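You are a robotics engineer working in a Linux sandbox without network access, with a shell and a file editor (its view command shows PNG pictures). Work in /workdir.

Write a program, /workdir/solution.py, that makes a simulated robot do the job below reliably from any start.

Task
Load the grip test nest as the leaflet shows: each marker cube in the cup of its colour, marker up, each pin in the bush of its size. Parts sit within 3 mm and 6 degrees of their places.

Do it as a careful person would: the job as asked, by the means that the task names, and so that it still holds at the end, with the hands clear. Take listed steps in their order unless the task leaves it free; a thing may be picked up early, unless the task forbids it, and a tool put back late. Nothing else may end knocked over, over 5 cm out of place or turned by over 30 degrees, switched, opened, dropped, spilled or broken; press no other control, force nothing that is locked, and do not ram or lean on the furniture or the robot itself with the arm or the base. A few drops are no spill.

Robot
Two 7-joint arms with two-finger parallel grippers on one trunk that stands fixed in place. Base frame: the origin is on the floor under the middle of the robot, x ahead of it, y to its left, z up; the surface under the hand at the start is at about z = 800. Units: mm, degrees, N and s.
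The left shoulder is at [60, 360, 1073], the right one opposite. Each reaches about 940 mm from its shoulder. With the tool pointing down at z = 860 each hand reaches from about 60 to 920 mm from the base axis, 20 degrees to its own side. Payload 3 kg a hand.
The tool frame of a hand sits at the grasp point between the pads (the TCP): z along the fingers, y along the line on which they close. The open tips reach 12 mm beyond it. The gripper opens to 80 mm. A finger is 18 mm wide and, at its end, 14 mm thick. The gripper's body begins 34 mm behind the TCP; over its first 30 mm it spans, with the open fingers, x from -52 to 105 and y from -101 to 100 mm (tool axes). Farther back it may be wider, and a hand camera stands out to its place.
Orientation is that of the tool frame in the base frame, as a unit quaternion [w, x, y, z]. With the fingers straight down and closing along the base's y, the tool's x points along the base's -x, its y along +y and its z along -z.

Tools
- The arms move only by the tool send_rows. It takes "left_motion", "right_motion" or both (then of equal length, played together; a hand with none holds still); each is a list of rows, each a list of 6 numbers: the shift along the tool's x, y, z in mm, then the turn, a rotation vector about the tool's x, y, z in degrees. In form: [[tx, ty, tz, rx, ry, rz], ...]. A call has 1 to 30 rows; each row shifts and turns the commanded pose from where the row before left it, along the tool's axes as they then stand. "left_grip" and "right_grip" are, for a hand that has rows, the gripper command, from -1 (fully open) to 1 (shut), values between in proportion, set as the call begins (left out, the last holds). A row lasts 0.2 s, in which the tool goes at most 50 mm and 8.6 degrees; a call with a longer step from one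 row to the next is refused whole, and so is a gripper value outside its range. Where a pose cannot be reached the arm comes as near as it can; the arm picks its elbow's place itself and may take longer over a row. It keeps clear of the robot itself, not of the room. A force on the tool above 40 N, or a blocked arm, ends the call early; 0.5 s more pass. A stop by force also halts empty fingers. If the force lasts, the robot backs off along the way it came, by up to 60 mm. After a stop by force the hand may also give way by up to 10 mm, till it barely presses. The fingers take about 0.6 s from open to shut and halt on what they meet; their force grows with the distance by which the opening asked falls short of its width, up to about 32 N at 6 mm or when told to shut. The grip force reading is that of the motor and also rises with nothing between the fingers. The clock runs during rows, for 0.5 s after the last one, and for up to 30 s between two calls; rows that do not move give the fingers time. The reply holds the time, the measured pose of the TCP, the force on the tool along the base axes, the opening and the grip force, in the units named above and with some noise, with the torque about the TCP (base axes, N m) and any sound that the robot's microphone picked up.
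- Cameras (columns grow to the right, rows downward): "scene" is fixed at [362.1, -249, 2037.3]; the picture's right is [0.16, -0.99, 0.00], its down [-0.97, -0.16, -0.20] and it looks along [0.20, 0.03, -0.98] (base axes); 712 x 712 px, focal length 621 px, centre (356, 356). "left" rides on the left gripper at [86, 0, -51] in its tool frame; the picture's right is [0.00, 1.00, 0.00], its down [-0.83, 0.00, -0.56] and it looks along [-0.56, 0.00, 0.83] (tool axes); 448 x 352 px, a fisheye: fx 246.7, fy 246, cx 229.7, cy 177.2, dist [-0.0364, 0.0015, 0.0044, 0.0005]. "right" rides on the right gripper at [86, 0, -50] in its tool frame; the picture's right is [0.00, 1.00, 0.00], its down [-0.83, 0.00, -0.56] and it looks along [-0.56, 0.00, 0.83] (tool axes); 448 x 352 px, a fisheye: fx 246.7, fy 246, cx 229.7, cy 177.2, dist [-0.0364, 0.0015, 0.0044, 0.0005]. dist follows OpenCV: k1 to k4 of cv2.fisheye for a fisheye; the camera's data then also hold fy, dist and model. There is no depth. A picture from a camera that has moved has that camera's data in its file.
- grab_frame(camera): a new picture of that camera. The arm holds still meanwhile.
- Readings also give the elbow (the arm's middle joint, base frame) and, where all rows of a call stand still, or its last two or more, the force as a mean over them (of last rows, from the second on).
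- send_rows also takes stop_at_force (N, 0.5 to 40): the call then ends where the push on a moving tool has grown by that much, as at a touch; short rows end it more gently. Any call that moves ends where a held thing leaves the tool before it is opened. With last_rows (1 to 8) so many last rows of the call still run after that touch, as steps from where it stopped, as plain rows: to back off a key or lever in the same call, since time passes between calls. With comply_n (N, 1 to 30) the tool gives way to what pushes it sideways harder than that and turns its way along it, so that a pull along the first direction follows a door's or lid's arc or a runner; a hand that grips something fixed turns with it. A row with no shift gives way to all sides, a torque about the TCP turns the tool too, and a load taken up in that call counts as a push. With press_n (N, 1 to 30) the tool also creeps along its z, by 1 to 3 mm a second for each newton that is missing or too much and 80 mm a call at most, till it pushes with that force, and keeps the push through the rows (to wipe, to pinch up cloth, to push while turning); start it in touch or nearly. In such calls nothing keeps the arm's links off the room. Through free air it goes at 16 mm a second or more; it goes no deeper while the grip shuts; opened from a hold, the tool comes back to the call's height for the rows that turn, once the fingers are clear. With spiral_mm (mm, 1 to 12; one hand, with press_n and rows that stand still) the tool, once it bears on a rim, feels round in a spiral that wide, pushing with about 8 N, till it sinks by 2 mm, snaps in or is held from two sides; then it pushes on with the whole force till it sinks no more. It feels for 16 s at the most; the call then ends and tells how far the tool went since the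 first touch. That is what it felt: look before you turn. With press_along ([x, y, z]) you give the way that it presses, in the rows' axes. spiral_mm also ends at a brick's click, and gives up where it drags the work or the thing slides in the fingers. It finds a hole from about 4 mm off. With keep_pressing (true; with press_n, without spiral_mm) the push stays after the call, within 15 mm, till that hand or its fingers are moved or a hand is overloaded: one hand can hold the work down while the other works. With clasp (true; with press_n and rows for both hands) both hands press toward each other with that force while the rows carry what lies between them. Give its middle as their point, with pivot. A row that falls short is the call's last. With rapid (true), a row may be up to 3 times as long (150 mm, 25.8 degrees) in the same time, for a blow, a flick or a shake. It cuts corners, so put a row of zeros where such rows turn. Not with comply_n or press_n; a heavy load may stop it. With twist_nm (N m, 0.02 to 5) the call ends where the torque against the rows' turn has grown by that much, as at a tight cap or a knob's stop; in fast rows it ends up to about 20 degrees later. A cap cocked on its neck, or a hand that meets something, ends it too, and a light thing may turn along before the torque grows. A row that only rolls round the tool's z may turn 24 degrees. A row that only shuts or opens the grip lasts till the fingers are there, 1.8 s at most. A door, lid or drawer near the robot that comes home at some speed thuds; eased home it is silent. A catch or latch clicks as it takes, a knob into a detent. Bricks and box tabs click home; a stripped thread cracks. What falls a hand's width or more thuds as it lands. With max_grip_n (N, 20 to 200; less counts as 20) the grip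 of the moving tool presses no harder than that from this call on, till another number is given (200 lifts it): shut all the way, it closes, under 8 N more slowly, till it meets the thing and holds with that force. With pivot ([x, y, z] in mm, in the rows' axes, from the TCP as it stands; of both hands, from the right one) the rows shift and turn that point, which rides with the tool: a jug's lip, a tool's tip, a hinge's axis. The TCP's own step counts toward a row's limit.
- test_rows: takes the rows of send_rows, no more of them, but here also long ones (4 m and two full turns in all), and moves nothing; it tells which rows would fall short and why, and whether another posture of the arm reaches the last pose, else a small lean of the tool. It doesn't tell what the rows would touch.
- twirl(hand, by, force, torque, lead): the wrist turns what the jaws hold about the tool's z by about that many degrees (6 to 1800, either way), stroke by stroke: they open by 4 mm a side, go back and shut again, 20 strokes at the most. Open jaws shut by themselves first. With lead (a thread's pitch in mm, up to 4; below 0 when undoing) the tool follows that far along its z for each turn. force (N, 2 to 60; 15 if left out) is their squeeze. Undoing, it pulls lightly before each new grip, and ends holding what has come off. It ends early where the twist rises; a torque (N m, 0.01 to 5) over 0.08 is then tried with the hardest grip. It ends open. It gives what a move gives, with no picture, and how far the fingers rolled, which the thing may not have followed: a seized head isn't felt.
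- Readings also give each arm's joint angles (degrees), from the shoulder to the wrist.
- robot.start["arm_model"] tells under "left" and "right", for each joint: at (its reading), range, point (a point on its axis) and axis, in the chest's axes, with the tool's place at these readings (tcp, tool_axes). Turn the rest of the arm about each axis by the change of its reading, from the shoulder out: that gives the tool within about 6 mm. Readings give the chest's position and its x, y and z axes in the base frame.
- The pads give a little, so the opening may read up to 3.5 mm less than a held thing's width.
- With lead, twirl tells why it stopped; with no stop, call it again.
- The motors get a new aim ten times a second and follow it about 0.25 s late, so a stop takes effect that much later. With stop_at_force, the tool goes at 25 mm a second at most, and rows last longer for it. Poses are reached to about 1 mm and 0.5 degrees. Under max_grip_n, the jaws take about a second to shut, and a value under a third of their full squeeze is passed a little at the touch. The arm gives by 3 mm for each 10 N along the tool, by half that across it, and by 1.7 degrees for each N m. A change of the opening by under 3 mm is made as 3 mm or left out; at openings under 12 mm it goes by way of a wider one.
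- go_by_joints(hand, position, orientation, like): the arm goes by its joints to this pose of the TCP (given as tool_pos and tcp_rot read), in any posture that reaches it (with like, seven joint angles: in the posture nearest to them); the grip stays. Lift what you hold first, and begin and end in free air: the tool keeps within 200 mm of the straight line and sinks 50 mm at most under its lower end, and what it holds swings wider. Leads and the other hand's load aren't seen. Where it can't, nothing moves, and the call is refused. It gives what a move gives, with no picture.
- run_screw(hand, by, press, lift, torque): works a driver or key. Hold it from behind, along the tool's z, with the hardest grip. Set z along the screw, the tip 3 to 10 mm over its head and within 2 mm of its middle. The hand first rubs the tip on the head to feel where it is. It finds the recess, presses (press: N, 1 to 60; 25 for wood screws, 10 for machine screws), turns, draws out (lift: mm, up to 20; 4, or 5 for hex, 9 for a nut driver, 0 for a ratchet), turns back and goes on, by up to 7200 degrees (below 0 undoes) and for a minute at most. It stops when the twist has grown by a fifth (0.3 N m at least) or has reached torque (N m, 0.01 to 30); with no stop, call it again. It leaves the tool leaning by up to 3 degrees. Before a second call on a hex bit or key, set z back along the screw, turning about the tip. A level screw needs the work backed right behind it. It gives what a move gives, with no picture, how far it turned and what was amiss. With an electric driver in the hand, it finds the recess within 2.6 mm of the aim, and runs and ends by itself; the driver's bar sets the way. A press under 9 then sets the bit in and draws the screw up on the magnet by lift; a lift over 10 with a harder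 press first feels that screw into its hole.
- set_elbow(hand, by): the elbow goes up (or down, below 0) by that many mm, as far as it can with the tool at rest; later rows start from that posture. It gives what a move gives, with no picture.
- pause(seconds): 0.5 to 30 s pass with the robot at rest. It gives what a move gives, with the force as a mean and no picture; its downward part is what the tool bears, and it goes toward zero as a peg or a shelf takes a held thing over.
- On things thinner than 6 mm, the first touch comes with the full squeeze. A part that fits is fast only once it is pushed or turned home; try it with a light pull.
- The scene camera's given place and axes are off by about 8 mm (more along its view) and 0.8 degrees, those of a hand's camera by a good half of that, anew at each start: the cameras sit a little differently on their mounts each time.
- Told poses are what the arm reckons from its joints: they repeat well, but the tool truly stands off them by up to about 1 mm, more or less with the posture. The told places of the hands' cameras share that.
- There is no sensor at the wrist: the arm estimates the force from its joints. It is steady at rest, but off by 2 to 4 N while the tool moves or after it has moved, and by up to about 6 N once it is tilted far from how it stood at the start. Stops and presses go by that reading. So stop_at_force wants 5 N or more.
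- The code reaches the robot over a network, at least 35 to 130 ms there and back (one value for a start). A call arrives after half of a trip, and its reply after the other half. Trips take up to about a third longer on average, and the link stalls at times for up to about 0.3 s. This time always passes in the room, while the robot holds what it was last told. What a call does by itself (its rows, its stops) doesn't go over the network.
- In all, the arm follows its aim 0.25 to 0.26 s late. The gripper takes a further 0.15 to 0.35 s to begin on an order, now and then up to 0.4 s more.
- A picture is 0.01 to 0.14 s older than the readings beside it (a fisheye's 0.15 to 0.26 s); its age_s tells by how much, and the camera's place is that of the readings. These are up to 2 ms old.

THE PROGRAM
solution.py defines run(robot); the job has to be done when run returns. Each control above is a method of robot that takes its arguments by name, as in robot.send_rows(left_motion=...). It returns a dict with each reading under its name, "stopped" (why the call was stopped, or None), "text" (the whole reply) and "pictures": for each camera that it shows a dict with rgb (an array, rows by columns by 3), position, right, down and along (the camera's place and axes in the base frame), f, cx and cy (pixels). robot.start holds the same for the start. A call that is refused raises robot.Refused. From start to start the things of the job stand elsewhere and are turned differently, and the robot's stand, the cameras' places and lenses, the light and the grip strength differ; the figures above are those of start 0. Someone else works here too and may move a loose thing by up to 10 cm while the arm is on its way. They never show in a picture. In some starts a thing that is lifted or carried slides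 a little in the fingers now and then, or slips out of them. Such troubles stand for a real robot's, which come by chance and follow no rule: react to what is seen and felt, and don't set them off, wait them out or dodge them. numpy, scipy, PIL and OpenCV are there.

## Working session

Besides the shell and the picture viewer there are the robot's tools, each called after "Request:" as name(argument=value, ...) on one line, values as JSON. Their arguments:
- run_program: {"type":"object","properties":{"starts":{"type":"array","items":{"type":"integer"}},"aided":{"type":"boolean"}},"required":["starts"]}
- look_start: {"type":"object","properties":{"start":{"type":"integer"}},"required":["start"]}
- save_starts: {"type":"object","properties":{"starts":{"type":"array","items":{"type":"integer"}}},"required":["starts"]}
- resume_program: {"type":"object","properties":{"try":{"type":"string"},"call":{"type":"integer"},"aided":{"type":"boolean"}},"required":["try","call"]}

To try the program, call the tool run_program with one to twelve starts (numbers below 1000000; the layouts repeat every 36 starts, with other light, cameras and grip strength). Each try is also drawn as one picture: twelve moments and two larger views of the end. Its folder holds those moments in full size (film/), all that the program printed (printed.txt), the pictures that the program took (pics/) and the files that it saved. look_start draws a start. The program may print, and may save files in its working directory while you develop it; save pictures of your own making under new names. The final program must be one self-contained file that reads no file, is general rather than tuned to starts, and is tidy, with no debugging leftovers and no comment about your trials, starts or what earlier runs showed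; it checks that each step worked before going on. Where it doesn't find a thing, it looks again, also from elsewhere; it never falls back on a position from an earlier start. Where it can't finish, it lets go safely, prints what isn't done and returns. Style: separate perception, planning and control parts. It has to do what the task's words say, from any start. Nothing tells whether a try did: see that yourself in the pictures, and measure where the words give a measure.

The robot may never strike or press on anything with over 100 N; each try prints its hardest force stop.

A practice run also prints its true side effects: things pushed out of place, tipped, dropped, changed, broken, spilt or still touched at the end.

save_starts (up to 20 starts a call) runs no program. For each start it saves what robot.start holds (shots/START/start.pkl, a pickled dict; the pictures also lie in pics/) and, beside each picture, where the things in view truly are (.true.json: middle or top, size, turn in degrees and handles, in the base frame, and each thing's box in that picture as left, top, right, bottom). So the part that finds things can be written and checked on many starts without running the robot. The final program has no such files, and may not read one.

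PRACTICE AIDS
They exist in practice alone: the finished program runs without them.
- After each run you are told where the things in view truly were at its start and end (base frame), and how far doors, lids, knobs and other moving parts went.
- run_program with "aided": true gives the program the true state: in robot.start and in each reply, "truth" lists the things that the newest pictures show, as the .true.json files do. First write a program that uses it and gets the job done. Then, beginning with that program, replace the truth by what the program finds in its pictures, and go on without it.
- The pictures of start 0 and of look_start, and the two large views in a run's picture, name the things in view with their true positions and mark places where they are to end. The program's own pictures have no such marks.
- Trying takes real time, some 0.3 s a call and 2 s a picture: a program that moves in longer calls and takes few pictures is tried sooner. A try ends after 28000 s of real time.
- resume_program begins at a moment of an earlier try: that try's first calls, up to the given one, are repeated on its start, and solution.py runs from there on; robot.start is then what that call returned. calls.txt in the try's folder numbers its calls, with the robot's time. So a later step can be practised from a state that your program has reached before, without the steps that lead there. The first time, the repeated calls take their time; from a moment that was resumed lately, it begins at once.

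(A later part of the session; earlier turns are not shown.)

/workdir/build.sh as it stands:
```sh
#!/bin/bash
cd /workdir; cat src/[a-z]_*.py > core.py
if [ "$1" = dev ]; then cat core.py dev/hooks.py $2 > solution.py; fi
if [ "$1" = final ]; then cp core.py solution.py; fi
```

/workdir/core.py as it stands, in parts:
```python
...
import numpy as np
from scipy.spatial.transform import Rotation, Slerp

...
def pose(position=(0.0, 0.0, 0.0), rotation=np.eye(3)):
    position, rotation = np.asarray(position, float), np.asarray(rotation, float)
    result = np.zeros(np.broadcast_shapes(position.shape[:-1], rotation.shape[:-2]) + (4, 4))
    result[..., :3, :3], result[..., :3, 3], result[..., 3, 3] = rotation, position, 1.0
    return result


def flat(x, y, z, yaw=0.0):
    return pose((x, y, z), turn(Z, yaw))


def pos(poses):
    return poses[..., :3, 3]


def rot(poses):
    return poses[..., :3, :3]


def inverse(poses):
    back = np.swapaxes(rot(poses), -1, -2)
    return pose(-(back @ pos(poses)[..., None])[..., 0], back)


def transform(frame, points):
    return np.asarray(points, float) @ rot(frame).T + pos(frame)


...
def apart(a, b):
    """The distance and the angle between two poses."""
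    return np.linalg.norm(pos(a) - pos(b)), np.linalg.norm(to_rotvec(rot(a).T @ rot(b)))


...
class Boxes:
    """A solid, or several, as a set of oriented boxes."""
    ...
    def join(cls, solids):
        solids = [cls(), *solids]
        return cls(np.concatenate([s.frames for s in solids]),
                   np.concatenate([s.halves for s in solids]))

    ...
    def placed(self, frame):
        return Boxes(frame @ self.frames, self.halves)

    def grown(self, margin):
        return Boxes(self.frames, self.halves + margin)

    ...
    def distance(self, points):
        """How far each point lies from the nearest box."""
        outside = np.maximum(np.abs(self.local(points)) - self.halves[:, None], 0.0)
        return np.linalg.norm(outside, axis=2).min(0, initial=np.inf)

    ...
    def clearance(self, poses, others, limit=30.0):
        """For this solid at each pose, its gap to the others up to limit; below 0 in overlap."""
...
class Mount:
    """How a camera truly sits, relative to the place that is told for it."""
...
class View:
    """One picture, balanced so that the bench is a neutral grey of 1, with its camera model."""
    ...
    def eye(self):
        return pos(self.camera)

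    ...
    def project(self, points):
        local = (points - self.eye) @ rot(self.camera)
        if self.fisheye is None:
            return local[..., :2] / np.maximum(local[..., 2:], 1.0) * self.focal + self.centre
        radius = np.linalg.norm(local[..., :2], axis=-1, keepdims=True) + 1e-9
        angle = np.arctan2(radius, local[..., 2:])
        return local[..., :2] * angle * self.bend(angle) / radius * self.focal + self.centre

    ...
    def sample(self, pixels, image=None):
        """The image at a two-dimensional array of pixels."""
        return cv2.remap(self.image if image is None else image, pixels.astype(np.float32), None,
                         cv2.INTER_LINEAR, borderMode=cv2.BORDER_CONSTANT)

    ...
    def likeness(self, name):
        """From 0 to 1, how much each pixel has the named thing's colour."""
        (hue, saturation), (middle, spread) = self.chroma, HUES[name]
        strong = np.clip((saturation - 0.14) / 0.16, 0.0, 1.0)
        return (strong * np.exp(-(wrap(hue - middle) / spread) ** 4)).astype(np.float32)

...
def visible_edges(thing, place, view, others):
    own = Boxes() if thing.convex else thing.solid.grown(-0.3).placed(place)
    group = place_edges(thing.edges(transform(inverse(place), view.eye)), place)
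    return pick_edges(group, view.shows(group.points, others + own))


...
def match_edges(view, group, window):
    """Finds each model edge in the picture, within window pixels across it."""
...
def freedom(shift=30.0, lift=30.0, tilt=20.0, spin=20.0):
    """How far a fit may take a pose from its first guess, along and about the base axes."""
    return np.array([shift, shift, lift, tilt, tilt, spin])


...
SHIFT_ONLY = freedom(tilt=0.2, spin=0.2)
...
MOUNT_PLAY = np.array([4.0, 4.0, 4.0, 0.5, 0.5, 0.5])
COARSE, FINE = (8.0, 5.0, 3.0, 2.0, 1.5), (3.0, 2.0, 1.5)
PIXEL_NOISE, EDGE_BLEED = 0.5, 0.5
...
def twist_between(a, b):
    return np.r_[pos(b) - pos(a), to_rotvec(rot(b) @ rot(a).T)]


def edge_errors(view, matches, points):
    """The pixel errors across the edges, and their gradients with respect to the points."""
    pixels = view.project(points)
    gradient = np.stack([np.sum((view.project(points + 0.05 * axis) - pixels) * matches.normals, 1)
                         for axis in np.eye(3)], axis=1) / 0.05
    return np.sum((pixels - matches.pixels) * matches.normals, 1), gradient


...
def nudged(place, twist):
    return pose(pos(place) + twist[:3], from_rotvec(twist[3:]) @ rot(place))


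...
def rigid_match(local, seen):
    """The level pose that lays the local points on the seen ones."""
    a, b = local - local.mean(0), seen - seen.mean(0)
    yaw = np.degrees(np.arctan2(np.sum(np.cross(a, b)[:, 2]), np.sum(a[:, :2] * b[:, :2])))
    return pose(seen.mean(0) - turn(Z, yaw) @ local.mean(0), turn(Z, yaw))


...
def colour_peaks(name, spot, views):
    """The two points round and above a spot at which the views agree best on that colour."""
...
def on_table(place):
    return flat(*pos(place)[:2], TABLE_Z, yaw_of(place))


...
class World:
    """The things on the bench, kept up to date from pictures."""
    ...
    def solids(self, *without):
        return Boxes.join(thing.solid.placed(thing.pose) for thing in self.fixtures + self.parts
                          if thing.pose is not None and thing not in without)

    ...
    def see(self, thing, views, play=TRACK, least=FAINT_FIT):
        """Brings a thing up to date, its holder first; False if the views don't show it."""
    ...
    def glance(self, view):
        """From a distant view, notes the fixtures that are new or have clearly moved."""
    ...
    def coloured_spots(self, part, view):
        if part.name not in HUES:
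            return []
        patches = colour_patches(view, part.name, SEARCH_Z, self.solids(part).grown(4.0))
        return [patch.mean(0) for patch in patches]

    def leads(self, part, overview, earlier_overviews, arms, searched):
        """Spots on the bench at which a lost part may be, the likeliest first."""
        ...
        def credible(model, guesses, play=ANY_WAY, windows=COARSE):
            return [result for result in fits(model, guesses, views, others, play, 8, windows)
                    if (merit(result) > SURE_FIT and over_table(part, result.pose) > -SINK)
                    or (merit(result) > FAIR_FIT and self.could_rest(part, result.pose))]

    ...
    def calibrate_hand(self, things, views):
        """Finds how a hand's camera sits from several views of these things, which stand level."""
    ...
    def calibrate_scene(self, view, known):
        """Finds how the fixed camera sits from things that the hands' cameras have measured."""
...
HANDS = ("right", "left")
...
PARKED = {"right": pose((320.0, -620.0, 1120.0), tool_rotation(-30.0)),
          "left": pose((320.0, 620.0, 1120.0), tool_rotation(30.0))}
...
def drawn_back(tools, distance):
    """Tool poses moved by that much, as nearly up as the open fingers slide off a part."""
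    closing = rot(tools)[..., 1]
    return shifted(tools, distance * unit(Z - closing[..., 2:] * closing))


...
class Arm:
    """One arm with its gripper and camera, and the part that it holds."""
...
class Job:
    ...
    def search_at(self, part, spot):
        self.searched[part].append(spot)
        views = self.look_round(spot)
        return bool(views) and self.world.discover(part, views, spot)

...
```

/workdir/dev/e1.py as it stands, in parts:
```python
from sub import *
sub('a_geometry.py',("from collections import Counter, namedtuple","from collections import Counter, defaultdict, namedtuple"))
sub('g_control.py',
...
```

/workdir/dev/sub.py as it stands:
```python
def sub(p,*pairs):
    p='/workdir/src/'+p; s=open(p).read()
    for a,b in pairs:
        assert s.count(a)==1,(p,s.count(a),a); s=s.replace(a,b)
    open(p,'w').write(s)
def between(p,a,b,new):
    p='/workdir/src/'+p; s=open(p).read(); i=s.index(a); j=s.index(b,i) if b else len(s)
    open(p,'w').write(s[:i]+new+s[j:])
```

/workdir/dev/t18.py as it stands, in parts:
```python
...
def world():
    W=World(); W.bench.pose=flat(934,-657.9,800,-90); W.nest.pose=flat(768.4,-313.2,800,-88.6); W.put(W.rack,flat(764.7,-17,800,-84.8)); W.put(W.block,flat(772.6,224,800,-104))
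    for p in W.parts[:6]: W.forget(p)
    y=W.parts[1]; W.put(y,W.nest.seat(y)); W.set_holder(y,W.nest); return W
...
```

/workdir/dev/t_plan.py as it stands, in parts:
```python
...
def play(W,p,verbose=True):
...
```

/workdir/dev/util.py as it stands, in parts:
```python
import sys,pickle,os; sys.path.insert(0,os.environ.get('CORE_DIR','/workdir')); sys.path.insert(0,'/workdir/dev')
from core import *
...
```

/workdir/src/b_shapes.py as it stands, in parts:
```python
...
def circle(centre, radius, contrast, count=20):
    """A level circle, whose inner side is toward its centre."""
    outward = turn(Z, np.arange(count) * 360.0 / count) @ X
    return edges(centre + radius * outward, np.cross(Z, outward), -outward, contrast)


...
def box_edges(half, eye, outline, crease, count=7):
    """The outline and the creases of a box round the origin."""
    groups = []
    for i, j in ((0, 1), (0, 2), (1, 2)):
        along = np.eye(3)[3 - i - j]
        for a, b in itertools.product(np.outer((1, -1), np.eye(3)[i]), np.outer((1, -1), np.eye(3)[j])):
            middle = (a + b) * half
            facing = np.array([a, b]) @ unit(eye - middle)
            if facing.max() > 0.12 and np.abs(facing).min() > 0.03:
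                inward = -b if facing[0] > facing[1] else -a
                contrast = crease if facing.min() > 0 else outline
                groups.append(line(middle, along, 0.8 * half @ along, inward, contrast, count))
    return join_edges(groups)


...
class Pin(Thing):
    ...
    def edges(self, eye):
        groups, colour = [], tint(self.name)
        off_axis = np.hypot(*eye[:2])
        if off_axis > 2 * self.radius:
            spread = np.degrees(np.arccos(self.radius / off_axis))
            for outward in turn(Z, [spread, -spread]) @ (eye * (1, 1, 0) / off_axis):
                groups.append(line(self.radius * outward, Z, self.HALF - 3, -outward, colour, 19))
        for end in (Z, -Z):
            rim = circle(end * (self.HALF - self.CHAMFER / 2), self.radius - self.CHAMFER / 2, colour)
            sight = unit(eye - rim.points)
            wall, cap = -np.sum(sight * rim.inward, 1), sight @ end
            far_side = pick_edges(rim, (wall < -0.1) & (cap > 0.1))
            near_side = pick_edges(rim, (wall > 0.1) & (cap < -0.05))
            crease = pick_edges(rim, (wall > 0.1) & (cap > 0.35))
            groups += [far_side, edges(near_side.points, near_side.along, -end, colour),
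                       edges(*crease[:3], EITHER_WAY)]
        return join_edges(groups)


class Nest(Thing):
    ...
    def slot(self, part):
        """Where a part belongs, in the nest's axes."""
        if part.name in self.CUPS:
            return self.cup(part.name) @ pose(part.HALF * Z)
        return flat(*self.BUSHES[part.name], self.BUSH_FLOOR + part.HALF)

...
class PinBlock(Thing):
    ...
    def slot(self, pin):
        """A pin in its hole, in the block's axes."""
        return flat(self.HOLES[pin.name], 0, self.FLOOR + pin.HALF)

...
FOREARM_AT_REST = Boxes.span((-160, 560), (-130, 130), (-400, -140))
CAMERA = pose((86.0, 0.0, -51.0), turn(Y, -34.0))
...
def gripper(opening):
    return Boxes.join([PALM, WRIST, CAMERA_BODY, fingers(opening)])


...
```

```bash
cd /workdir && cat src/c_view.py src/d_detect.py; awk 'length>100{print FILENAME":"FNR": "length}' src/*.py | wc -l
```

```text
# ======================================================================================
# Perception
# ======================================================================================


class Mount:
    """How a camera truly sits, relative to the place that is told for it."""

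    def __init__(self):
        self.offset = np.eye(4)


class View:
    """One picture, balanced so that the bench is a neutral grey of 1, with its camera model."""

    def __init__(self, picture, mount, tool_from_camera=None, opening=80.0):
        axes = np.array([picture["right"], picture["down"], picture["along"]], float).T
        self.told = pose(picture["position"], Rotation.from_matrix(axes).as_matrix())
        self.mount, self.tool, self.hand = mount, None, Boxes()
        if tool_from_camera is not None:
            self.tool = self.told @ tool_from_camera
            self.hand = (PALM + fingers(opening)).grown(1.0).placed(self.tool)
        self.focal = np.array([picture["f"], picture.get("fy", picture["f"])])
        self.centre = np.array([picture["cx"], picture["cy"]])
        self.fisheye = picture["dist"] if picture.get("model") == "fisheye" else None
        self.rgb = picture["rgb"]
        image = cv2.GaussianBlur(self.rgb.astype(np.float32), (0, 0), 0.6)
        pixels = image[::4, ::4].reshape(-1, 3)
        low, high = np.percentile(pixels.sum(1), (55, 85))
        grey = np.median(pixels[(pixels.sum(1) >= low) & (pixels.sum(1) <= high)], axis=0)
        self.image = image / np.maximum(grey, 1.0)

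    @property
    def camera(self):
        return self.told @ self.mount.offset

    @property
    def eye(self):
        return pos(self.camera)

    def bend(self, angle):
        return np.polyval([*self.fisheye[::-1], 1.0], angle * angle)

    def project(self, points):
        local = (points - self.eye) @ rot(self.camera)
        if self.fisheye is None:
            return local[..., :2] / np.maximum(local[..., 2:], 1.0) * self.focal + self.centre
        radius = np.linalg.norm(local[..., :2], axis=-1, keepdims=True) + 1e-9
        angle = np.arctan2(radius, local[..., 2:])
        return local[..., :2] * angle * self.bend(angle) / radius * self.focal + self.centre

    def rays(self, pixels):
        plane = (np.asarray(pixels, float) - self.centre) / self.focal
        radius = np.linalg.norm(plane, axis=-1, keepdims=True) + 1e-9
        angle = np.arctan(radius)
        if self.fisheye is not None:
            for _ in range(6):
                angle = radius / self.bend(angle)
        local = np.concatenate([plane * np.sin(angle) / radius, np.cos(angle)], axis=-1)
        return local @ rot(self.camera).T

    def on_level(self, pixels, z):
        """Where the rays of these pixels meet the level plane at height z."""
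        rays = self.rays(pixels)
        return self.eye + rays * (z - self.eye[2]) / np.minimum(rays[..., 2:], -0.02)

    def within(self, pixels, margin=4):
        inside = ((pixels > margin) & (pixels < np.array(self.rgb.shape[1::-1]) - 1 - margin)).all(-1)
        if self.fisheye is not None:
            inside &= np.linalg.norm(pixels - self.centre, axis=-1) < 232 - margin
        return inside

    def sample(self, pixels, image=None):
        """The image at a two-dimensional array of pixels."""
        return cv2.remap(self.image if image is None else image, pixels.astype(np.float32), None,
                         cv2.INTER_LINEAR, borderMode=cv2.BORDER_CONSTANT)

    def chroma(self):
        """Hue and saturation of each pixel."""
        a, b = np.moveaxis(self.image @ HUE_AXES.T.astype(np.float32), 2, 0)
        return np.degrees(np.arctan2(b, a)), np.hypot(a, b) / (self.image.mean(2) + 0.1)

    def likeness(self, name):
        """From 0 to 1, how much each pixel has the named thing's colour."""
        (hue, saturation), (middle, spread) = self.chroma, HUES[name]
        strong = np.clip((saturation - 0.14) / 0.16, 0.0, 1.0)
        return (strong * np.exp(-(wrap(hue - middle) / spread) ** 4)).astype(np.float32)

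    def shows(self, points, others):
        """Which points are in the picture and hidden neither by the hand nor by the others."""
        return self.within(self.project(points)) & ~(self.hand + others).hide(points, self.eye)


def visible_edges(thing, place, view, others):
    own = Boxes() if thing.convex else thing.solid.grown(-0.3).placed(place)
    group = place_edges(thing.edges(transform(inverse(place), view.eye)), place)
    return pick_edges(group, view.shows(group.points, others + own))


# Edge samples matched in a picture: the model's points, the pixels found for them, the edges'
# normals in the picture, the trust in each, and how many samples were looked for.
Matches = namedtuple("Matches", "points pixels normals weights sought")


def match_edges(view, group, window):
    """Finds each model edge in the picture, within window pixels across it."""
    if not len(group.points):
        return Matches(np.zeros((0, 3)), np.zeros((0, 2)), np.zeros((0, 2)), np.zeros(0), 0)
    pixels = view.project(group.points)
    along = unit(view.project(group.points + 0.1 * group.along) - pixels)
    normals = along[:, ::-1] * (1, -1)
    inward = view.project(group.points + 0.1 * group.inward) - pixels
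    normals *= np.sign(np.sum(normals * inward, 1, keepdims=True) + 1e-12)
    steps = np.arange(-np.ceil(2 * window) - 2, np.ceil(2 * window) + 3) / 2
    track = pixels[:, None] + steps[:, None] * normals[:, None]
    profile = np.mean([view.sample(track + k * along[:, None]) for k in (-1.3, 0, 1.3)], axis=0)
    slope, steps = profile[:, 2:] - profile[:, :-2], steps[2:-2]
    response = np.where(group.contrast.any(1)[:, None], np.einsum("nkc,nc->nk", slope, group.contrast),
                        np.sqrt(np.mean(slope ** 2, axis=2)))
    before, here, after = response[:, :-2], response[:, 1:-1], response[:, 2:]
    peaks = np.where((here > before) & (here >= after) & (here > 0.012), here, 0.0)
    best = (np.sqrt(peaks) * np.exp(-(steps / window) ** 2)).argmax(1)
    rows = np.arange(len(best))
    found = peaks[rows, best] > 0
    before, here, after = before[rows, best], here[rows, best], after[rows, best]
    offset = steps[best] + 0.25 * (before - after) / np.minimum(before - 2 * here + after, -1e-9)
    return Matches(group.points[found], (pixels + offset[:, None] * normals)[found], normals[found],
                   np.minimum(here[found] / 0.05, 1.0), len(found))


def freedom(shift=30.0, lift=30.0, tilt=20.0, spin=20.0):
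    """How far a fit may take a pose from its first guess, along and about the base axes."""
    return np.array([shift, shift, lift, tilt, tilt, spin])


ON_LEVEL = freedom(lift=0.05, tilt=0.01)
UPRIGHT = freedom(tilt=0.01)
TRACK = freedom(lift=1.0, tilt=0.2)
SHIFT_ONLY = freedom(tilt=0.2, spin=0.2)
ANY_WAY = freedom()
MOUNT_PLAY = np.array([4.0, 4.0, 4.0, 0.5, 0.5, 0.5])
COARSE, FINE = (8.0, 5.0, 3.0, 2.0, 1.5), (3.0, 2.0, 1.5)
PIXEL_NOISE, EDGE_BLEED = 0.5, 0.5

# A fitted pose, the share of the model's edges that the pictures confirm, and their number.
Fit = namedtuple("Fit", "pose share count")


def twist_between(a, b):
    return np.r_[pos(b) - pos(a), to_rotvec(rot(b) @ rot(a).T)]


def edge_errors(view, matches, points):
    """The pixel errors across the edges, and their gradients with respect to the points."""
    pixels = view.project(points)
    gradient = np.stack([np.sum((view.project(points + 0.05 * axis) - pixels) * matches.normals, 1)
                         for axis in np.eye(3)], axis=1) / 0.05
    return np.sum((pixels - matches.pixels) * matches.normals, 1), gradient


def fit_together(guesses, views, others, play, windows=COARSE, mount=None, axes=np.eye(3)):
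    """Fits things, given as (thing, pose) pairs, to the views; also their mount, if given.

    play is the freedom of each pose along and about the given axes.
    """
    places = [place.copy() for _, place in guesses]
    whiten = np.kron(np.eye(2), axes.T) / play[:, None]
    for window in windows:
        sightings = []
        for (index, (thing, _)), view in itertools.product(enumerate(guesses), views):
            rest = Boxes.join(t.solid.placed(p) for (t, _), p in zip(guesses, places) if t is not thing)
            matches = match_edges(view, visible_edges(thing, places[index], view, others + rest), window)
            sightings.append((index, view, matches, transform(inverse(places[index]), matches.points)))
        for _ in range(3):
            size = 6 * len(places) + 6
            normal, right = np.zeros((size, size)), np.zeros(size)
            for index, view, matches, local in sightings:
                points = transform(places[index], local)
                error, gradient = edge_errors(view, matches, points)
                jacobian = np.zeros((len(error), size))
                jacobian[:, 6 * index:6 * index + 6] = np.c_[
                    gradient, np.radians(np.cross(points - pos(places[index]), gradient))]
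                if mount:
                    jacobian[:, -6:] = -np.c_[gradient @ rot(view.told), np.radians(
                        np.cross(points - view.eye, gradient)) @ rot(view.told)]
                weight = matches.weights / (1 + (error / max(0.4, window / 3)) ** 2) / PIXEL_NOISE ** 2
                # Light and blur move all edges in or out alike, which must not count as size.
                common = weight @ jacobian / (weight.sum() + 1 / EDGE_BLEED ** 2)
                weighted = weight[:, None] * (jacobian - common)
                normal += weighted.T @ jacobian
                right -= weighted.T @ error
            priors = [(whiten, twist_between(guess, place)) for (_, guess), place in zip(guesses, places)]
            priors.append((np.diag(1 / MOUNT_PLAY), twist_between(np.eye(4), (mount or Mount()).offset)))
            for index, (scale, offset) in enumerate(priors):
                block = slice(6 * index, 6 * index + 6)
                normal[block, block] += scale.T @ scale
                right[block] -= scale.T @ scale @ offset
            for index, (thing, _) in enumerate(guesses):
                if thing.round:
                    axis, block = rot(places[index])[:, 2], slice(6 * index + 3, 6 * index + 6)
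                    normal[block, block] += 1e4 * np.outer(axis, axis)
            *steps, mount_step = np.linalg.solve(normal, right).reshape(-1, 6)
            places = [nudged(place, step) for place, step in zip(places, steps)]
            if mount:
                mount.offset = nudged(mount.offset, mount_step)
    confirmed, sought = np.zeros(len(places)), np.zeros(len(places))
    for index, view, matches, local in sightings:
        error = edge_errors(view, matches, transform(places[index], local))[0]
        error -= np.clip(np.median(error), -EDGE_BLEED, EDGE_BLEED) if len(error) else 0.0
        confirmed[index] += np.sum(np.minimum(2 * matches.weights, 1.0) * (np.abs(error) < 1.0))
        sought[index] += matches.sought
    return [Fit(place, good / max(total, 1), good) for place, good, total in zip(places, confirmed, sought)]


def nudged(place, twist):
    return pose(pos(place) + twist[:3], from_rotvec(twist[3:]) @ rot(place))


def fit(thing, guess, views, others, play, windows=COARSE, axes=np.eye(3)):
    return fit_together([(thing, guess)], views, others, play, windows, axes=axes)[0]


# ---- First guesses from a whole picture ----

MARKER_CONTRAST = 0.2  # between the white and the black cells, at the least


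def marker_corners(view, marker):
    """The corners, in pixels, of each place where the picture shows this marker."""
    zoom = 3 if view.fisheye is None else 2
    codes = cv2.aruco.Dictionary.getByteListFromBits(marker.bits)
    settings = cv2.aruco.DetectorParameters()
    settings.adaptiveThreshWinSizeMin, settings.adaptiveThreshWinSizeMax = 11, 51
    settings.adaptiveThreshWinSizeStep = 20
    settings.polygonalApproxAccuracyRate = 0.06
    settings.minMarkerDistanceRate = 0.02
    settings.errorCorrectionRate = 1.0
    settings.perspectiveRemoveIgnoredMarginPerCell = 0.25
    settings.perspectiveRemovePixelPerCell = 8
    detector = cv2.aruco.ArucoDetector(cv2.aruco.Dictionary(codes, len(marker.bits), 2), settings)
    grey = cv2.resize(view.rgb.min(2), None, fx=zoom, fy=zoom, interpolation=cv2.INTER_CUBIC)
    return [(corners[0] + 0.5) / zoom - 0.5 for corners in detector.detectMarkers(grey)[0]]


def rigid_match(local, seen):
    """The level pose that lays the local points on the seen ones."""
    a, b = local - local.mean(0), seen - seen.mean(0)
    yaw = np.degrees(np.arctan2(np.sum(np.cross(a, b)[:, 2]), np.sum(a[:, :2] * b[:, :2])))
    return pose(seen.mean(0) - turn(Z, yaw) @ local.mean(0), turn(Z, yaw))


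def level_markers(view, marker, z):
    """Poses of the marker, taken to lie level at height z."""
    spots = [view.on_level(corners, z) for corners in marker_corners(view, marker)]
    sides = [np.linalg.norm(spot - np.roll(spot, 1, axis=0), axis=1) for spot in spots]
    return [rigid_match(marker.corners, spot) for spot, side in zip(spots, sides)
            if np.abs(side / marker.side - 1).max() < 0.3]


def free_markers(view, marker):
    """Poses of the marker, however it lies; each sighting allows two."""
    places = []
    for corners in marker_corners(view, marker):
        rays = view.rays(corners)
        facing = pose(view.eye, turn_onto(Z, unit(rays.mean(0))))
        local = rays @ rot(facing)
        _, turns, shifts, _ = cv2.solvePnPGeneric(
            marker.corners.astype(float), np.ascontiguousarray(local[:, :2] / local[:, 2:]),
            np.eye(3), None, flags=cv2.SOLVEPNP_IPPE_SQUARE)
        places += [facing @ pose(t.ravel(), cv2.Rodrigues(r)[0]) for r, t in zip(turns, shifts)]
    return places


def level_grid(centre, reach, step, z):
    """A square of points at height z; rows run along y and columns along x."""
    steps = np.arange(-reach, reach + step / 2, step)
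    return np.stack(np.broadcast_arrays(centre[0] + steps, centre[1] + steps[:, None], z), axis=-1)


def nest_guess(view, nest):
    """The pose that puts a ring of each cup's colour where that cup belongs."""
    step, centre = 4.0, view.on_level(view.centre, TABLE_Z)
    reach = 700.0 if view.fisheye is None else 360.0
    radius = np.linalg.norm(level_grid((0, 0), 40, step, 0), axis=2)
    ring, off = (radius > 19) & (radius < 32), (radius < 12) | (radius > 36)
    kernel = (ring / ring.sum() - 0.6 * off / off.sum()).astype(np.float32)
    rings = {}
    for name, (_, _, floor, _) in nest.CUPS.items():
        grid = level_grid(centre, reach, step, floor + nest.CUP_DEPTH)
        rings[name] = np.clip(cv2.filter2D(view.sample(view.project(grid), view.likeness(name)), -1, kernel), 0, 0.45)
    best = (-1.0, None)
    for yaw in np.arange(0.0, 360.0, 3.0):
        total = 0.0
        for name, plane in rings.items():
            dx, dy, _ = turn(Z, yaw) @ pos(nest.cup(name)) / step
            total = total + cv2.warpAffine(plane, np.float32([[1, 0, -dx], [0, 1, -dy]]), plane.shape)
        x, y, _ = grid[np.unravel_index(total.argmax(), total.shape)]
        best = max(best, (total.max(), flat(x, y, TABLE_Z, yaw)), key=lambda entry: entry[0])
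    return best[1]


def colour_patches(view, name, z, known=Boxes()):
    """Patches of a part's colour and size, as points at height z, but not on the known solids."""
    mask = view.likeness(name) > 0.5
    if len(known.halves) and len(rows):
        mask[rows, columns] = ~known.hide(view.on_level(np.c_[columns, rows], TABLE_Z), view.eye)
    mask = cv2.morphologyEx(mask.astype(np.uint8), cv2.MORPH_OPEN, np.ones((2, 2), np.uint8))
    count, labels = cv2.connectedComponents(mask)
    patches = []
    for label in range(1, count):
        points = view.on_level(np.argwhere(labels == label)[:, ::-1], z)
        distance = np.linalg.norm(points.mean(0) - view.eye)
        area = len(points) * (distance / view.focal[0]) ** 2
        if 120 < area < 4500 and len(points) >= 25 and (view.fisheye is None or distance < 650):
            patches.append(points)
    return sorted(patches, key=len, reverse=True)[:8]


def colour_peaks(name, spot, views):
    """The two points round and above a spot at which the views agree best on that colour."""
    points = spot + np.mgrid[-72:73:6, -72:73:6, 0:61:6].reshape(3, -1).T
    shares = [view.sample(view.project(points)[None], cv2.GaussianBlur(view.likeness(name), (0, 0), 9.0))
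              for view in views]
    score = np.sqrt(shares).sum((0, 1))
    first = points[score.argmax()]
    return [first, points[(score * (np.linalg.norm((points - first)[:, :2], axis=1) > 30.0)).argmax()]]


def changed_spots(view, earlier, z):
    """Where something of a part's size has come or gone between two pictures.

    Returns points at height z, each with its strength as a multiple of the pictures' grain.
    """
    change = view.image - earlier.image
    detail = cv2.GaussianBlur(change, (0, 0), 1.0) - cv2.GaussianBlur(change, (0, 0), 8.0)
    detail = np.abs(detail).max(2)
    strength = cv2.GaussianBlur(np.minimum(detail, 0.15), (0, 0), 5.0)
    grain = np.median(strength) + 1e-4
    peaks = (strength == cv2.dilate(strength, np.ones((25, 25)))) & (strength > 1.8 * grain)
    spots = []
    for row, column in np.argwhere(peaks):
        weights = np.zeros_like(detail)
        near = np.s_[max(row - 20, 0):row + 21, max(column - 20, 0):column + 21]
        weights[near] = np.clip(detail[near] - 0.3 * strength[row, column] - grain, 1e-6, 0.1)
        moments = cv2.moments(weights)
        middle = np.array([moments["m10"], moments["m01"]]) / moments["m00"]
        spots.append((view.on_level(middle, z), strength[row, column] / grain))
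    return spots


def marker_contrast(cube, place, views, others):
    """How much brighter the marker's white cells are than its black ones; None if out of sight."""
    points = transform(place, cube.marker.centres + cube.HALF * Z)
    contrasts = []
    for view in views:
        facing = unit(view.eye - points.mean(0)) @ rot(place)[:, 2]
        if facing > 0.28 and view.shows(points, others).mean() > 0.6:
            values = view.sample(view.project(points)[None])[0].min(1)
            contrasts.append(values[cube.marker.white].mean() - values[~cube.marker.white].mean())
    return max(contrasts, default=None)


def with_marker(cube, place, views, others):
    """Of the 24 poses that fill the same room, the one that has the marker where it is.

    A marker that shows nowhere stays on its face if that is hidden, or else is taken to be below.
    """
    def evidence(candidate):
        contrast = marker_contrast(cube, candidate, views, others)
        if contrast is None:
            contrast = MARKER_CONTRAST - 0.02 * rot(candidate)[2, 2]
        return contrast + 0.05 * np.allclose(candidate, place)
    return max(place @ pose(rotation=Rotation.create_group("O").as_matrix()), key=evidence)


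def streakiness(pin, places, views):
    """For a pin at each pose, how much more the views vary across it than along it."""
    along, across = np.meshgrid(np.linspace(-28, 28, 15), np.linspace(-0.85, 0.85, 9) * pin.radius)
    centres, axes, scores = pos(places)[:, None], rot(places)[:, None, :, 2], []
    for view in views:
        sides = unit(np.cross(axes, view.eye - centres))
        points = centres + along.reshape(-1, 1) * axes + across.reshape(-1, 1) * sides
        values = view.sample(view.project(points)).mean(2).reshape(-1, *along.shape)
        steps_across, steps_along = (np.abs(np.diff(values, axis=k)).mean((1, 2)) for k in (1, 2))
        scores.append(steps_across - steps_along)
    return np.mean(scores, axis=0)


def streak_guess(pin, spot, views):
    """The pose near a spot that lays a fallen pin along the clearest highlights."""
    rng, count = np.random.default_rng(0), 6000
    headings, slopes = rng.uniform(0, 360, count), 60 * rng.random(count) ** 3
    places = pose(spot + rng.uniform((-30, -30, -12), (30, 30, 35), (count, 3)),
                  turn(Z, headings) @ turn(X, 90 - slopes))
    for scale in (4.0, 2.8, 2.0, 1.2, 0.8):
        leaders = places[np.argsort(-streakiness(pin, places, views))[:30]]
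        parents, moves = np.repeat(leaders, 20, axis=0), rng.normal(0, scale, (2, 600, 3))
        children = pose(pos(parents) + moves[0], from_rotvec(2 * moves[1]) @ rot(parents))
        places = np.r_[leaders, children]
    return places[streakiness(pin, places, views).argmax()]


def block_guesses(view, block, stored):
    """Poses of the pin block that put its coloured pins on patches of their colours."""
    z = TABLE_Z + block.FLOOR + 44.0
    spots = {pin.name: [patch.mean(0) for patch in colour_patches(view, pin.name, z)]
             for pin in stored if pin.name in HUES}
    holes = {name: np.array([block.HOLES[name], 0.0, z - TABLE_Z]) for name in spots}
    if len(spots) == 2:
        local = np.array(list(holes.values()))
        return [rigid_match(local, np.array(pair)) for pair in itertools.product(*spots.values())
                if abs(np.linalg.norm(pair[0] - pair[1]) - np.linalg.norm(local[0] - local[1])) < 14]
    return [pose(spot, turn(Z, yaw)) @ pose(-holes[name])
            for name in spots for spot in spots[name][:3] for yaw in range(0, 360, 12)]


def fits(thing, guesses, views, others, play, keep=3, windows=COARSE, axes=np.eye(3)):
    """Tries each guess briefly and fits the likeliest in full."""
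    if len(guesses) > keep:
        brief = (windows[0], 3.0)
        trials = [fit(thing, guess, views, others, play, brief, axes) for guess in guesses]
        guesses = [trial.pose for trial in sorted(trials, key=merit, reverse=True)[:keep]]
    return [fit(thing, guess, views, others, play, windows, axes) for guess in guesses]


def merit(result):
    """A fit's share of confirmed edges, lessened where few of them were in sight."""
    return 0.0 if result is None else result.share * result.count / (result.count + 6.0)


def best_of(results, thing=None, views=()):
    """The best of the fits, or None; for a pin it counts that its highlights run along it."""
    def evidence(result):
        streaks = streakiness(thing, result.pose[None], views)[0] if isinstance(thing, Pin) else 0.0
        return merit(result) + 2.0 * max(streaks, 0.0)
    return max(results, key=evidence, default=None)


28
```

```bash
cd /workdir && cp core.py /tmp/old/core.py && cat > /tmp/e.py <<'E'
import sys; sys.path.insert(0,'/workdir/dev')
from sub import *
between('c_view.py','def fit_together(','def nudged(','''def edge_equations(view, matches, points, centre, window):
    """Normal equations of the edge errors: for a twist of a thing, then of the camera's mount."""
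    error, gradient = edge_errors(view, matches, points)
    about_thing, about_eye = (np.radians(np.cross(points - p, gradient)) for p in (centre, view.eye))
    jacobian = np.c_[gradient, about_thing, -gradient @ rot(view.told), -about_eye @ rot(view.told)]
    weight = matches.weights / (1 + (error / max(0.4, window / 3)) ** 2) / PIXEL_NOISE ** 2
    # Light and blur move all edges in or out alike, which must not count as size.
    common = weight @ jacobian / (weight.sum() + 1 / EDGE_BLEED ** 2)
    weighted = weight[:, None] * (jacobian - common)
    return weighted.T @ jacobian, -weighted.T @ error


def prior_equations(guesses, places, stiffness, mount):
    """Normal equations that draw each pose toward its guess, and the mount toward its told place."""
    normals = [stiffness.copy() for _ in places] + [np.diag(MOUNT_PLAY ** -2.0)]
    offsets = [twist_between(guess, place) for (_, guess), place in zip(guesses, places)]
    offsets.append(twist_between(np.eye(4), (mount or Mount()).offset))
    right = np.concatenate([-normal @ offset for normal, offset in zip(normals, offsets)])
    for (thing, _), place, normal in zip(guesses, places, normals):
        if thing.round:  # a spin about its own axis doesn't show
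            normal[3:, 3:] += 1e4 * np.outer(rot(place)[:, 2], rot(place)[:, 2])
    return block_diag(*normals), right


def match_all(things, places, views, others, window):
    """For each thing in each view: its index, the view, the matches, their points in its axes."""
    sightings = []
    for (index, thing), view in itertools.product(enumerate(things), views):
        rest = Boxes.join(t.solid.placed(p) for t, p in zip(things, places) if t is not thing)
        matches = match_edges(view, visible_edges(thing, places[index], view, others + rest), window)
        sightings.append((index, view, matches, transform(inverse(places[index]), matches.points)))
    return sightings


def graded(places, sightings):
    """The fits for these poses."""
    confirmed, sought = np.zeros((2, len(places)))
    for index, view, matches, local in sightings:
        error = edge_errors(view, matches, transform(places[index], local))[0]
        error -= np.clip(np.median(error), -EDGE_BLEED, EDGE_BLEED) if len(error) else 0.0
        confirmed[index] += np.sum(np.minimum(2 * matches.weights, 1.0) * (np.abs(error) < 1.0))
        sought[index] += matches.sought
    return list(map(Fit, places, confirmed / np.maximum(sought, 1), confirmed))


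def fit_together(guesses, views, others, play, windows=COARSE, mount=None, axes=np.eye(3)):
    """Fits things, given as (thing, pose) pairs, to the views; also their mount, if given.

    play is the freedom of each pose along and about the given axes.
    """
    things, places = zip(*guesses)
    whiten = np.kron(np.eye(2), axes.T) / play[:, None]
    for window in windows:
        sightings = match_all(things, places, views, others, window)
        for _ in range(3):
            normal, right = prior_equations(guesses, places, whiten.T @ whiten, mount)
            for index, view, matches, local in sightings:
                points = transform(places[index], local)
                a, b = edge_equations(view, matches, points, pos(places[index]), window)
                unknowns = np.r_[6 * index:6 * index + 6, -6:0][:12 if mount else 6]
                normal[np.ix_(unknowns, unknowns)] += a[:len(unknowns), :len(unknowns)]
                right[unknowns] += b[:len(unknowns)]
            *steps, mount_step = np.linalg.solve(normal, right).reshape(-1, 6)
            places = [nudged(place, step) for place, step in zip(places, steps)]
            if mount:
                mount.offset = nudged(mount.offset, mount_step)
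    return graded(places, sightings)


''')
sub('a_geometry.py',('from scipy.spatial.transform','from scipy.linalg import block_diag\nfrom scipy.spatial.transform'))
E
python /tmp/e.py; awk 'length>100{print FILENAME":"FNR": "$0}' src/*.py
```

```text
src/b_shapes.py:64:         for a, b in itertools.product(np.outer((1, -1), np.eye(3)[i]), np.outer((1, -1), np.eye(3)[j])):
src/b_shapes.py:184:             rim = circle(end * (self.HALF - self.CHAMFER / 2), self.radius - self.CHAMFER / 2, colour)
src/c_view.py:68:         inside = ((pixels > margin) & (pixels < np.array(self.rgb.shape[1::-1]) - 1 - margin)).all(-1)
src/c_view.py:119:     response = np.where(group.contrast.any(1)[:, None], np.einsum("nkc,nc->nk", slope, group.contrast),
src/c_view.py:165:     about_thing, about_eye = (np.radians(np.cross(points - p, gradient)) for p in (centre, view.eye))
src/c_view.py:175:     """Normal equations that draw each pose toward its guess, and the mount toward its told place."""
src/c_view.py:191:         matches = match_edges(view, visible_edges(thing, places[index], view, others + rest), window)
src/d_detect.py:68:         rings[name] = np.clip(cv2.filter2D(view.sample(view.project(grid), view.likeness(name)), -1, kernel), 0, 0.45)
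src/d_detect.py:74:             total = total + cv2.warpAffine(plane, np.float32([[1, 0, -dx], [0, 1, -dy]]), plane.shape)
src/d_detect.py:101:     shares = [view.sample(view.project(points)[None], cv2.GaussianBlur(view.likeness(name), (0, 0), 9.0))
src/d_detect.py:105:     return [first, points[(score * (np.linalg.norm((points - first)[:, :2], axis=1) > 30.0)).argmax()]]
src/d_detect.py:191:                 if abs(np.linalg.norm(pair[0] - pair[1]) - np.linalg.norm(local[0] - local[1])) < 14]
src/e_world.py:127:             return [on_table(thing.pose) @ flat(x, y, 0) for x in range(-36, 37, 12) for y in (-14, 0, 14)]
src/e_world.py:204:         known = [pos(holder.pose @ holder.slot(part)) for holder in (part.store, self.nest) if holder]
src/e_world.py:221:             if tops.distance(spot[None]) < 25.0 and all(np.linalg.norm(spot - s) > 15.0 for s in spots):
src/e_world.py:267:             found = credible(part, [streak, *holes]) + credible(part, lowered, SHIFT_ONLY, COARSE[1:])
src/e_world.py:319:         results = fit_together([(thing, thing.pose) for thing in things], views, self.solids(*things),
src/f_plan.py:10: PARKED_ARMS = Boxes.join((gripper(80.0).grown(35.0) + FOREARM_AT_REST).placed(PARKED[h]) for h in HANDS)
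src/f_plan.py:341:                 usable = usable[body.clearance(drawn_back(tools[usable], distance), obstacles, 1.0) > 0]
src/f_plan.py:376:     tools = pose(target - axes @ pos(CAMERA) - (distance + farther)[:, None] * (axes @ rot(CAMERA)[:, 2]), axes)
src/f_plan.py:395:     count = int(max(apart(start, goal)[0] / 18.0, np.linalg.norm(last - first) / 4.0) + 40 * bend) + 2
src/g_control.py:52:         self.tool = pose(reply[f"{self.hand}_tool_pos"], Rotation.from_quat((x, y, z, w)).as_matrix())
src/g_control.py:298:             if any(self.search_at(part, spot) for spot in self.world.coloured_spots(part, view)[:2]):
src/g_control.py:361:         """Looks at the held part and the nest; returns the tool pose that puts the part in place."""
```

```bash
cd /workdir && cat > /tmp/e.py <<'E'
import sys; sys.path.insert(0,'/workdir/dev')
from sub import *
sub('b_shapes.py',
('''    for i, j in ((0, 1), (0, 2), (1, 2)):
        along = np.eye(3)[3 - i - j]
        for a, b in itertools.product(np.outer((1, -1), np.eye(3)[i]), np.outer((1, -1), np.eye(3)[j])):
''','''    for u, v, along in ((X, Y, Z), (X, Z, Y), (Y, Z, X)):
        for a, b in itertools.product((u, -u), (v, -v)):
'''),
('''        for end in (Z, -Z):
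            rim = circle(end * (self.HALF - self.CHAMFER / 2), self.radius - self.CHAMFER / 2, colour)
''','''        inset = self.CHAMFER / 2
        for end in (Z, -Z):
            rim = circle(end * (self.HALF - inset), self.radius - inset, colour)
'''))
sub('c_view.py',
('''        inside = ((pixels > margin) & (pixels < np.array(self.rgb.shape[1::-1]) - 1 - margin)).all(-1)
''','''        last = np.array(self.rgb.shape[1::-1]) - 1
        inside = ((pixels > margin) & (pixels < last - margin)).all(-1)
'''),
('''    response = np.where(group.contrast.any(1)[:, None], np.einsum("nkc,nc->nk", slope, group.contrast),
''','''    response = np.where(group.contrast.any(1)[:, None],
                        np.einsum("nkc,nc->nk", slope, group.contrast),
'''),
('''    about_thing, about_eye = (np.radians(np.cross(points - p, gradient)) for p in (centre, view.eye))
''','''    about_thing = np.radians(np.cross(points - centre, gradient))
    about_eye = np.radians(np.cross(points - view.eye, gradient))
'''),
('''toward its guess, and the mount toward its told place."""''','''toward its guess, and the mount toward none."""'''),
('''"""Normal equations that draw each pose toward its guess, and the mount toward none."""''','''"""Normal equations that hold each pose near its guess, and the mount's offset small."""'''),
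('''        matches = match_edges(view, visible_edges(thing, places[index], view, others + rest), window)
''','''        group = visible_edges(thing, places[index], view, others + rest)
        matches = match_edges(view, group, window)
'''))
sub('d_detect.py',
('''        rings[name] = np.clip(cv2.filter2D(view.sample(view.project(grid), view.likeness(name)), -1, kernel), 0, 0.45)
''','''        from_above = view.sample(view.project(grid), view.likeness(name))
        rings[name] = np.clip(cv2.filter2D(from_above, -1, kernel), 0, 0.45)
'''),
('''            total = total + cv2.warpAffine(plane, np.float32([[1, 0, -dx], [0, 1, -dy]]), plane.shape)
''','''            total += cv2.warpAffine(plane, np.float32([[1, 0, -dx], [0, 1, -dy]]), plane.shape)
'''),
('''    shares = [view.sample(view.project(points)[None], cv2.GaussianBlur(view.likeness(name), (0, 0), 9.0))
              for view in views]
    score = np.sqrt(shares).sum((0, 1))
    first = points[score.argmax()]
    return [first, points[(score * (np.linalg.norm((points - first)[:, :2], axis=1) > 30.0)).argmax()]]
''','''    score = np.zeros(len(points), np.float32)
    for view in views:
        share = cv2.GaussianBlur(view.likeness(name), (0, 0), 9.0)
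        score += np.sqrt(view.sample(view.project(points)[None], share)[0])
    first = points[score.argmax()]
    elsewhere = np.linalg.norm((points - first)[:, :2], axis=1) > 30.0
    return [first, points[(score * elsewhere).argmax()]]
'''),
('''        return [rigid_match(local, np.array(pair)) for pair in itertools.product(*spots.values())
                if abs(np.linalg.norm(pair[0] - pair[1]) - np.linalg.norm(local[0] - local[1])) < 14]
''','''        span = np.linalg.norm(local[0] - local[1])
        return [rigid_match(local, np.array([a, b])) for a, b in itertools.product(*spots.values())
                if abs(np.linalg.norm(a - b) - span) < 14]
'''))
sub('e_world.py',
('''            return [on_table(thing.pose) @ flat(x, y, 0) for x in range(-36, 37, 12) for y in (-14, 0, 14)]
''','''            return [on_table(thing.pose) @ flat(x, y, 0)
                    for x in range(-36, 37, 12) for y in (-14, 0, 14)]
'''),
('''        known = [pos(holder.pose @ holder.slot(part)) for holder in (part.store, self.nest) if holder]
''','''        known = [pos(holder.pose @ holder.slot(part))
                 for holder in (part.store, self.nest) if holder]
'''),
('''            if tops.distance(spot[None]) < 25.0 and all(np.linalg.norm(spot - s) > 15.0 for s in spots):
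''','''            fresh = all(np.linalg.norm(spot - other) > 15.0 for other in spots)
            if fresh and tops.distance(spot[None]) < 25.0:
'''),
('''            found = credible(part, [streak, *holes]) + credible(part, lowered, SHIFT_ONLY, COARSE[1:])
''','''            found = credible(part, [streak, *holes])
            found += credible(part, lowered, SHIFT_ONLY, COARSE[1:])
'''),
('''        results = fit_together([(thing, thing.pose) for thing in things], views, self.solids(*things),
                               freedom(lift=0.3, tilt=0.05), (3.0, *FINE), mount)
''','''        guesses = [(thing, thing.pose) for thing in things]
        results = fit_together(guesses, views, self.solids(*things),
                               freedom(lift=0.3, tilt=0.05), (3.0, *FINE), mount)
'''))
sub('f_plan.py',
('''PARKED_ARMS = Boxes.join((gripper(80.0).grown(35.0) + FOREARM_AT_REST).placed(PARKED[h]) for h in HANDS)
''','''PARKED_ARMS = Boxes.join((gripper(80.0).grown(35.0) + FOREARM_AT_REST).placed(place)
                         for place in PARKED.values())
'''),
('''                usable = usable[body.clearance(drawn_back(tools[usable], distance), obstacles, 1.0) > 0]
''','''                on_the_way = drawn_back(tools[usable], distance)
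                usable = usable[body.clearance(on_the_way, obstacles, 1.0) > 0]
'''),
('''    tools = pose(target - axes @ pos(CAMERA) - (distance + farther)[:, None] * (axes @ rot(CAMERA)[:, 2]), axes)
''','''    eyes = target - (distance + farther)[:, None] * (axes @ rot(CAMERA)[:, 2])
    tools = pose(eyes - axes @ pos(CAMERA), axes)
'''),
('''    count = int(max(apart(start, goal)[0] / 18.0, np.linalg.norm(last - first) / 4.0) + 40 * bend) + 2
''','''    steps = max(apart(start, goal)[0] / 18.0, np.linalg.norm(last - first) / 4.0)
    count = int(steps + 40 * bend) + 2
'''))
sub('g_control.py',
('''        self.tool = pose(reply[f"{self.hand}_tool_pos"], Rotation.from_quat((x, y, z, w)).as_matrix())
''','''        axes = Rotation.from_quat((x, y, z, w)).as_matrix()
        self.tool = pose(reply[f"{self.hand}_tool_pos"], axes)
'''),
('''            if any(self.search_at(part, spot) for spot in self.world.coloured_spots(part, view)[:2]):
''','''            leads = self.world.coloured_spots(part, view)
            if any(self.search_at(part, spot) for spot in leads[:2]):
'''),
('''returns the tool pose that puts the part in place."""''','''returns the tool pose that brings them together."""'''),
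('''"""Looks at the held part and the nest; returns the tool pose that brings them together."""''','''"""Looks at the held part and the nest; returns the tool pose that puts it in place."""'''))
E
python /tmp/e.py; awk 'length>100{print FILENAME":"FNR": "$0}' src/*.py; ./build.sh none; cd dev; cat > t_eq.py <<'E'
import importlib.util,time
def load(p,n):
    s=importlib.util.spec_from_file_location(n,p); m=importlib.util.module_from_spec(s); s.loader.exec_module(m); return m
import pickle,numpy as np
A,B=load('/tmp/old/core.py','a'),load('/workdir/core.py','b')
S,C=pickle.load(open('/workdir/runs/014_start110/rec.pkl','rb'))
out=[]
for m in (A,B):
    t=time.process_time()
    class R: start=S
    arm=m.Arm(R,'right'); sm=m.Mount(); W=m.World()
    pics=[(k['camera'],r['pictures'][k['camera']]) for n,k,r in C if n=='grab_frame']
    sv=m.View(pics[0][1],sm); W.glance(sv)
    vs=[m.View(p,arm.mount,arm.tool_from_camera,80) for c,p in pics[1:4]]
    ok=W.calibrate_hand([W.nest],vs); W.calibrate_scene(sv,[W.nest])
    res=[th.pose for th in W.fixtures]+[arm.mount.offset,sm.offset]
    for p in W.parts: W.see(p,[sv]); res.append(p.pose)
    res.append(m.pose(m.colour_peaks('red',m.pos(W.nest.pose),vs)[1]))
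    out.append(np.array(res)); print(ok,time.process_time()-t)
print(np.abs(out[0]-out[1]).max((1,2)))
E
OMP_NUM_THREADS=1 timeout 300 python t_eq.py; cat tumble.py drops2.py
```

```text
True 8.538099337
True 8.729278337999999
[9.09494702e-13 2.84217094e-13 1.75290893e-11 7.52000989e-02
 3.03757020e-13 4.09556833e-11 9.32232069e-12 1.80904181e-11
 1.63140612e-11 1.75290893e-11 1.79340987e-11 3.65349510e-02
 2.95243883e-03 1.74255965e-02 2.84217094e-13]

# ---- cubes dropped so that they tumble (practice only) ----
_travel = Arm.travel
_state = {}
def _faulty(self, goal, world, opening=None, onward=()):
    if 'rng' not in _state: _state['rng'] = np.random.default_rng(int(self.robot.start['pictures']['scene']['rgb'][::7, ::7].sum()) + _SEED)
    rng = _state['rng']; part = self.part
    if part and part.name in MARKERS and part.name not in _state:
        for _ in range(200):
            a, b = pos(self.tool), pos(world.nest.pose); c = a + (b - a) * rng.random() + rng.normal(0, 90, 3); c[2] = 820
            R = tool_rotation(rng.uniform(0, 360), rng.uniform(50, 80))
            aim = pose(c * (1, 1, 0) + rng.uniform(880, 930) * Z, R)
            if world.solids(part).distance(c[None])[0] > 55 and world.inland(c[None])[0] > 130 and strain(self.hand, aim[None], gripper(60), world.obstacles(part), 20.0)[0] < 3: break
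        try: _travel(self, aim, world)
        except (Slip, Blocked): raise
        except Setback: return _travel(self, goal, world, opening, onward)
        _state[part.name] = 1
        self.part = None; w = part.width(self.grip)
        self.send([[0, 0, 0, 0, 3, 0], [0, 0, 0, 0, -3, 0]] * 2, opening=w + 12); _log('INJECT drop', part.name, pos(self.tool))
        self.part = part
        return self.send(STILL * 6, opening=0.0)
    return _travel(self, goal, world, opening, onward)
Arm.travel = _faulty
_SEED = 2
_call = _Rec.__getattr__
def _capped(s, name):
    if len(s.calls) > 1300: raise RuntimeError('too long')
    return _call(s, name)
_Rec.__getattr__ = _capped

# ---- drops at awkward places (practice only) ----
_travel = Arm.travel
_state = {}
def _spot(rng, w, part, hand):
    u = rng.uniform
    kinds = ['nest'] * 3 + ['nestside'] * 2 + ['rack', 'rackside'] if hand == 'right' else ['rack', 'rackside', 'block', 'console']
    k = kinds[rng.integers(len(kinds))]
    if k == 'nest': p = transform(w.nest.pose, [*[(0, 55), (-30, 72), (30, 72), (-70, -25), (70, -25), (0, -90)][rng.integers(6)], 0])
    if k == 'nestside': p = transform(w.nest.pose, [rng.choice([-125, 125]), u(-100, 130), 0])
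    if k == 'rack': p = transform(w.rack.pose, [u(-90, 90), u(-60, 60), 0])
    if k == 'rackside': p = transform(w.rack.pose, [u(-100, 100), rng.choice([-100, 100]), 0])
    if k == 'block': p = transform(w.block.pose, [u(-60, 60), rng.choice([-50, 50]), 0])
    if k == 'console': p = transform(w.bench.pose, [u(-820, -600), -55, 0])
    return k, p
def _faulty(self, goal, world, opening=None, onward=()):
    if 'rng' not in _state: _state['rng'] = np.random.default_rng(int(self.robot.start['pictures']['scene']['rgb'][::7, ::7].sum()) + _SEED)
    rng = _state['rng']; part = self.part
    if part and _state.get(part.name, 0) < 1 and part.holder is None and rng.random() < _P.get(part.name, 0.25):
        k, p = _spot(rng, world, part, self.hand)
        aim = pose(p * (1, 1, 0) + 870 * Z - rot(self.tool) @ pos(self.grip), rot(self.tool))
        try: _travel(self, aim, world)
        except (Slip, Blocked): raise
        except Setback: return _travel(self, goal, world, opening, onward)
        _state[part.name] = _state.get(part.name, 0) + 1
        self.part = None; w = part.width(self.grip)
        self.send([[0, 0, 0, 0, 3, 0], [0, 0, 0, 0, -3, 0]] * 2, opening=w + 8); _log('INJECT drop', part.name, k, pos(self.tool))
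        self.part = part
        return self.send(STILL * 6, opening=0.0)
    if part and part.name not in _state and rng.random() < 0.5 and part.name in MARKERS: _state[part.name] = 1
    return _travel(self, goal, world, opening, onward)
Arm.travel = _faulty
_SEED = 5
_P = {'copper': 0.7, 'steel': 0.7, 'brass': 0.7, 'blue': 0.0, 'green': 0.4, 'orange': 0.5}
_call = _Rec.__getattr__
def _capped(s, name):
    if len(s.calls) > 1300: raise RuntimeError('too long')
    return _call(s, name)
_Rec.__getattr__ = _capped
```

```bash
cd /workdir && sed -i 's/^_SEED = 2/_SEED = 3/' dev/tumble.py && ./build.sh dev dev/tumble.py
```

```text
(no output)
```

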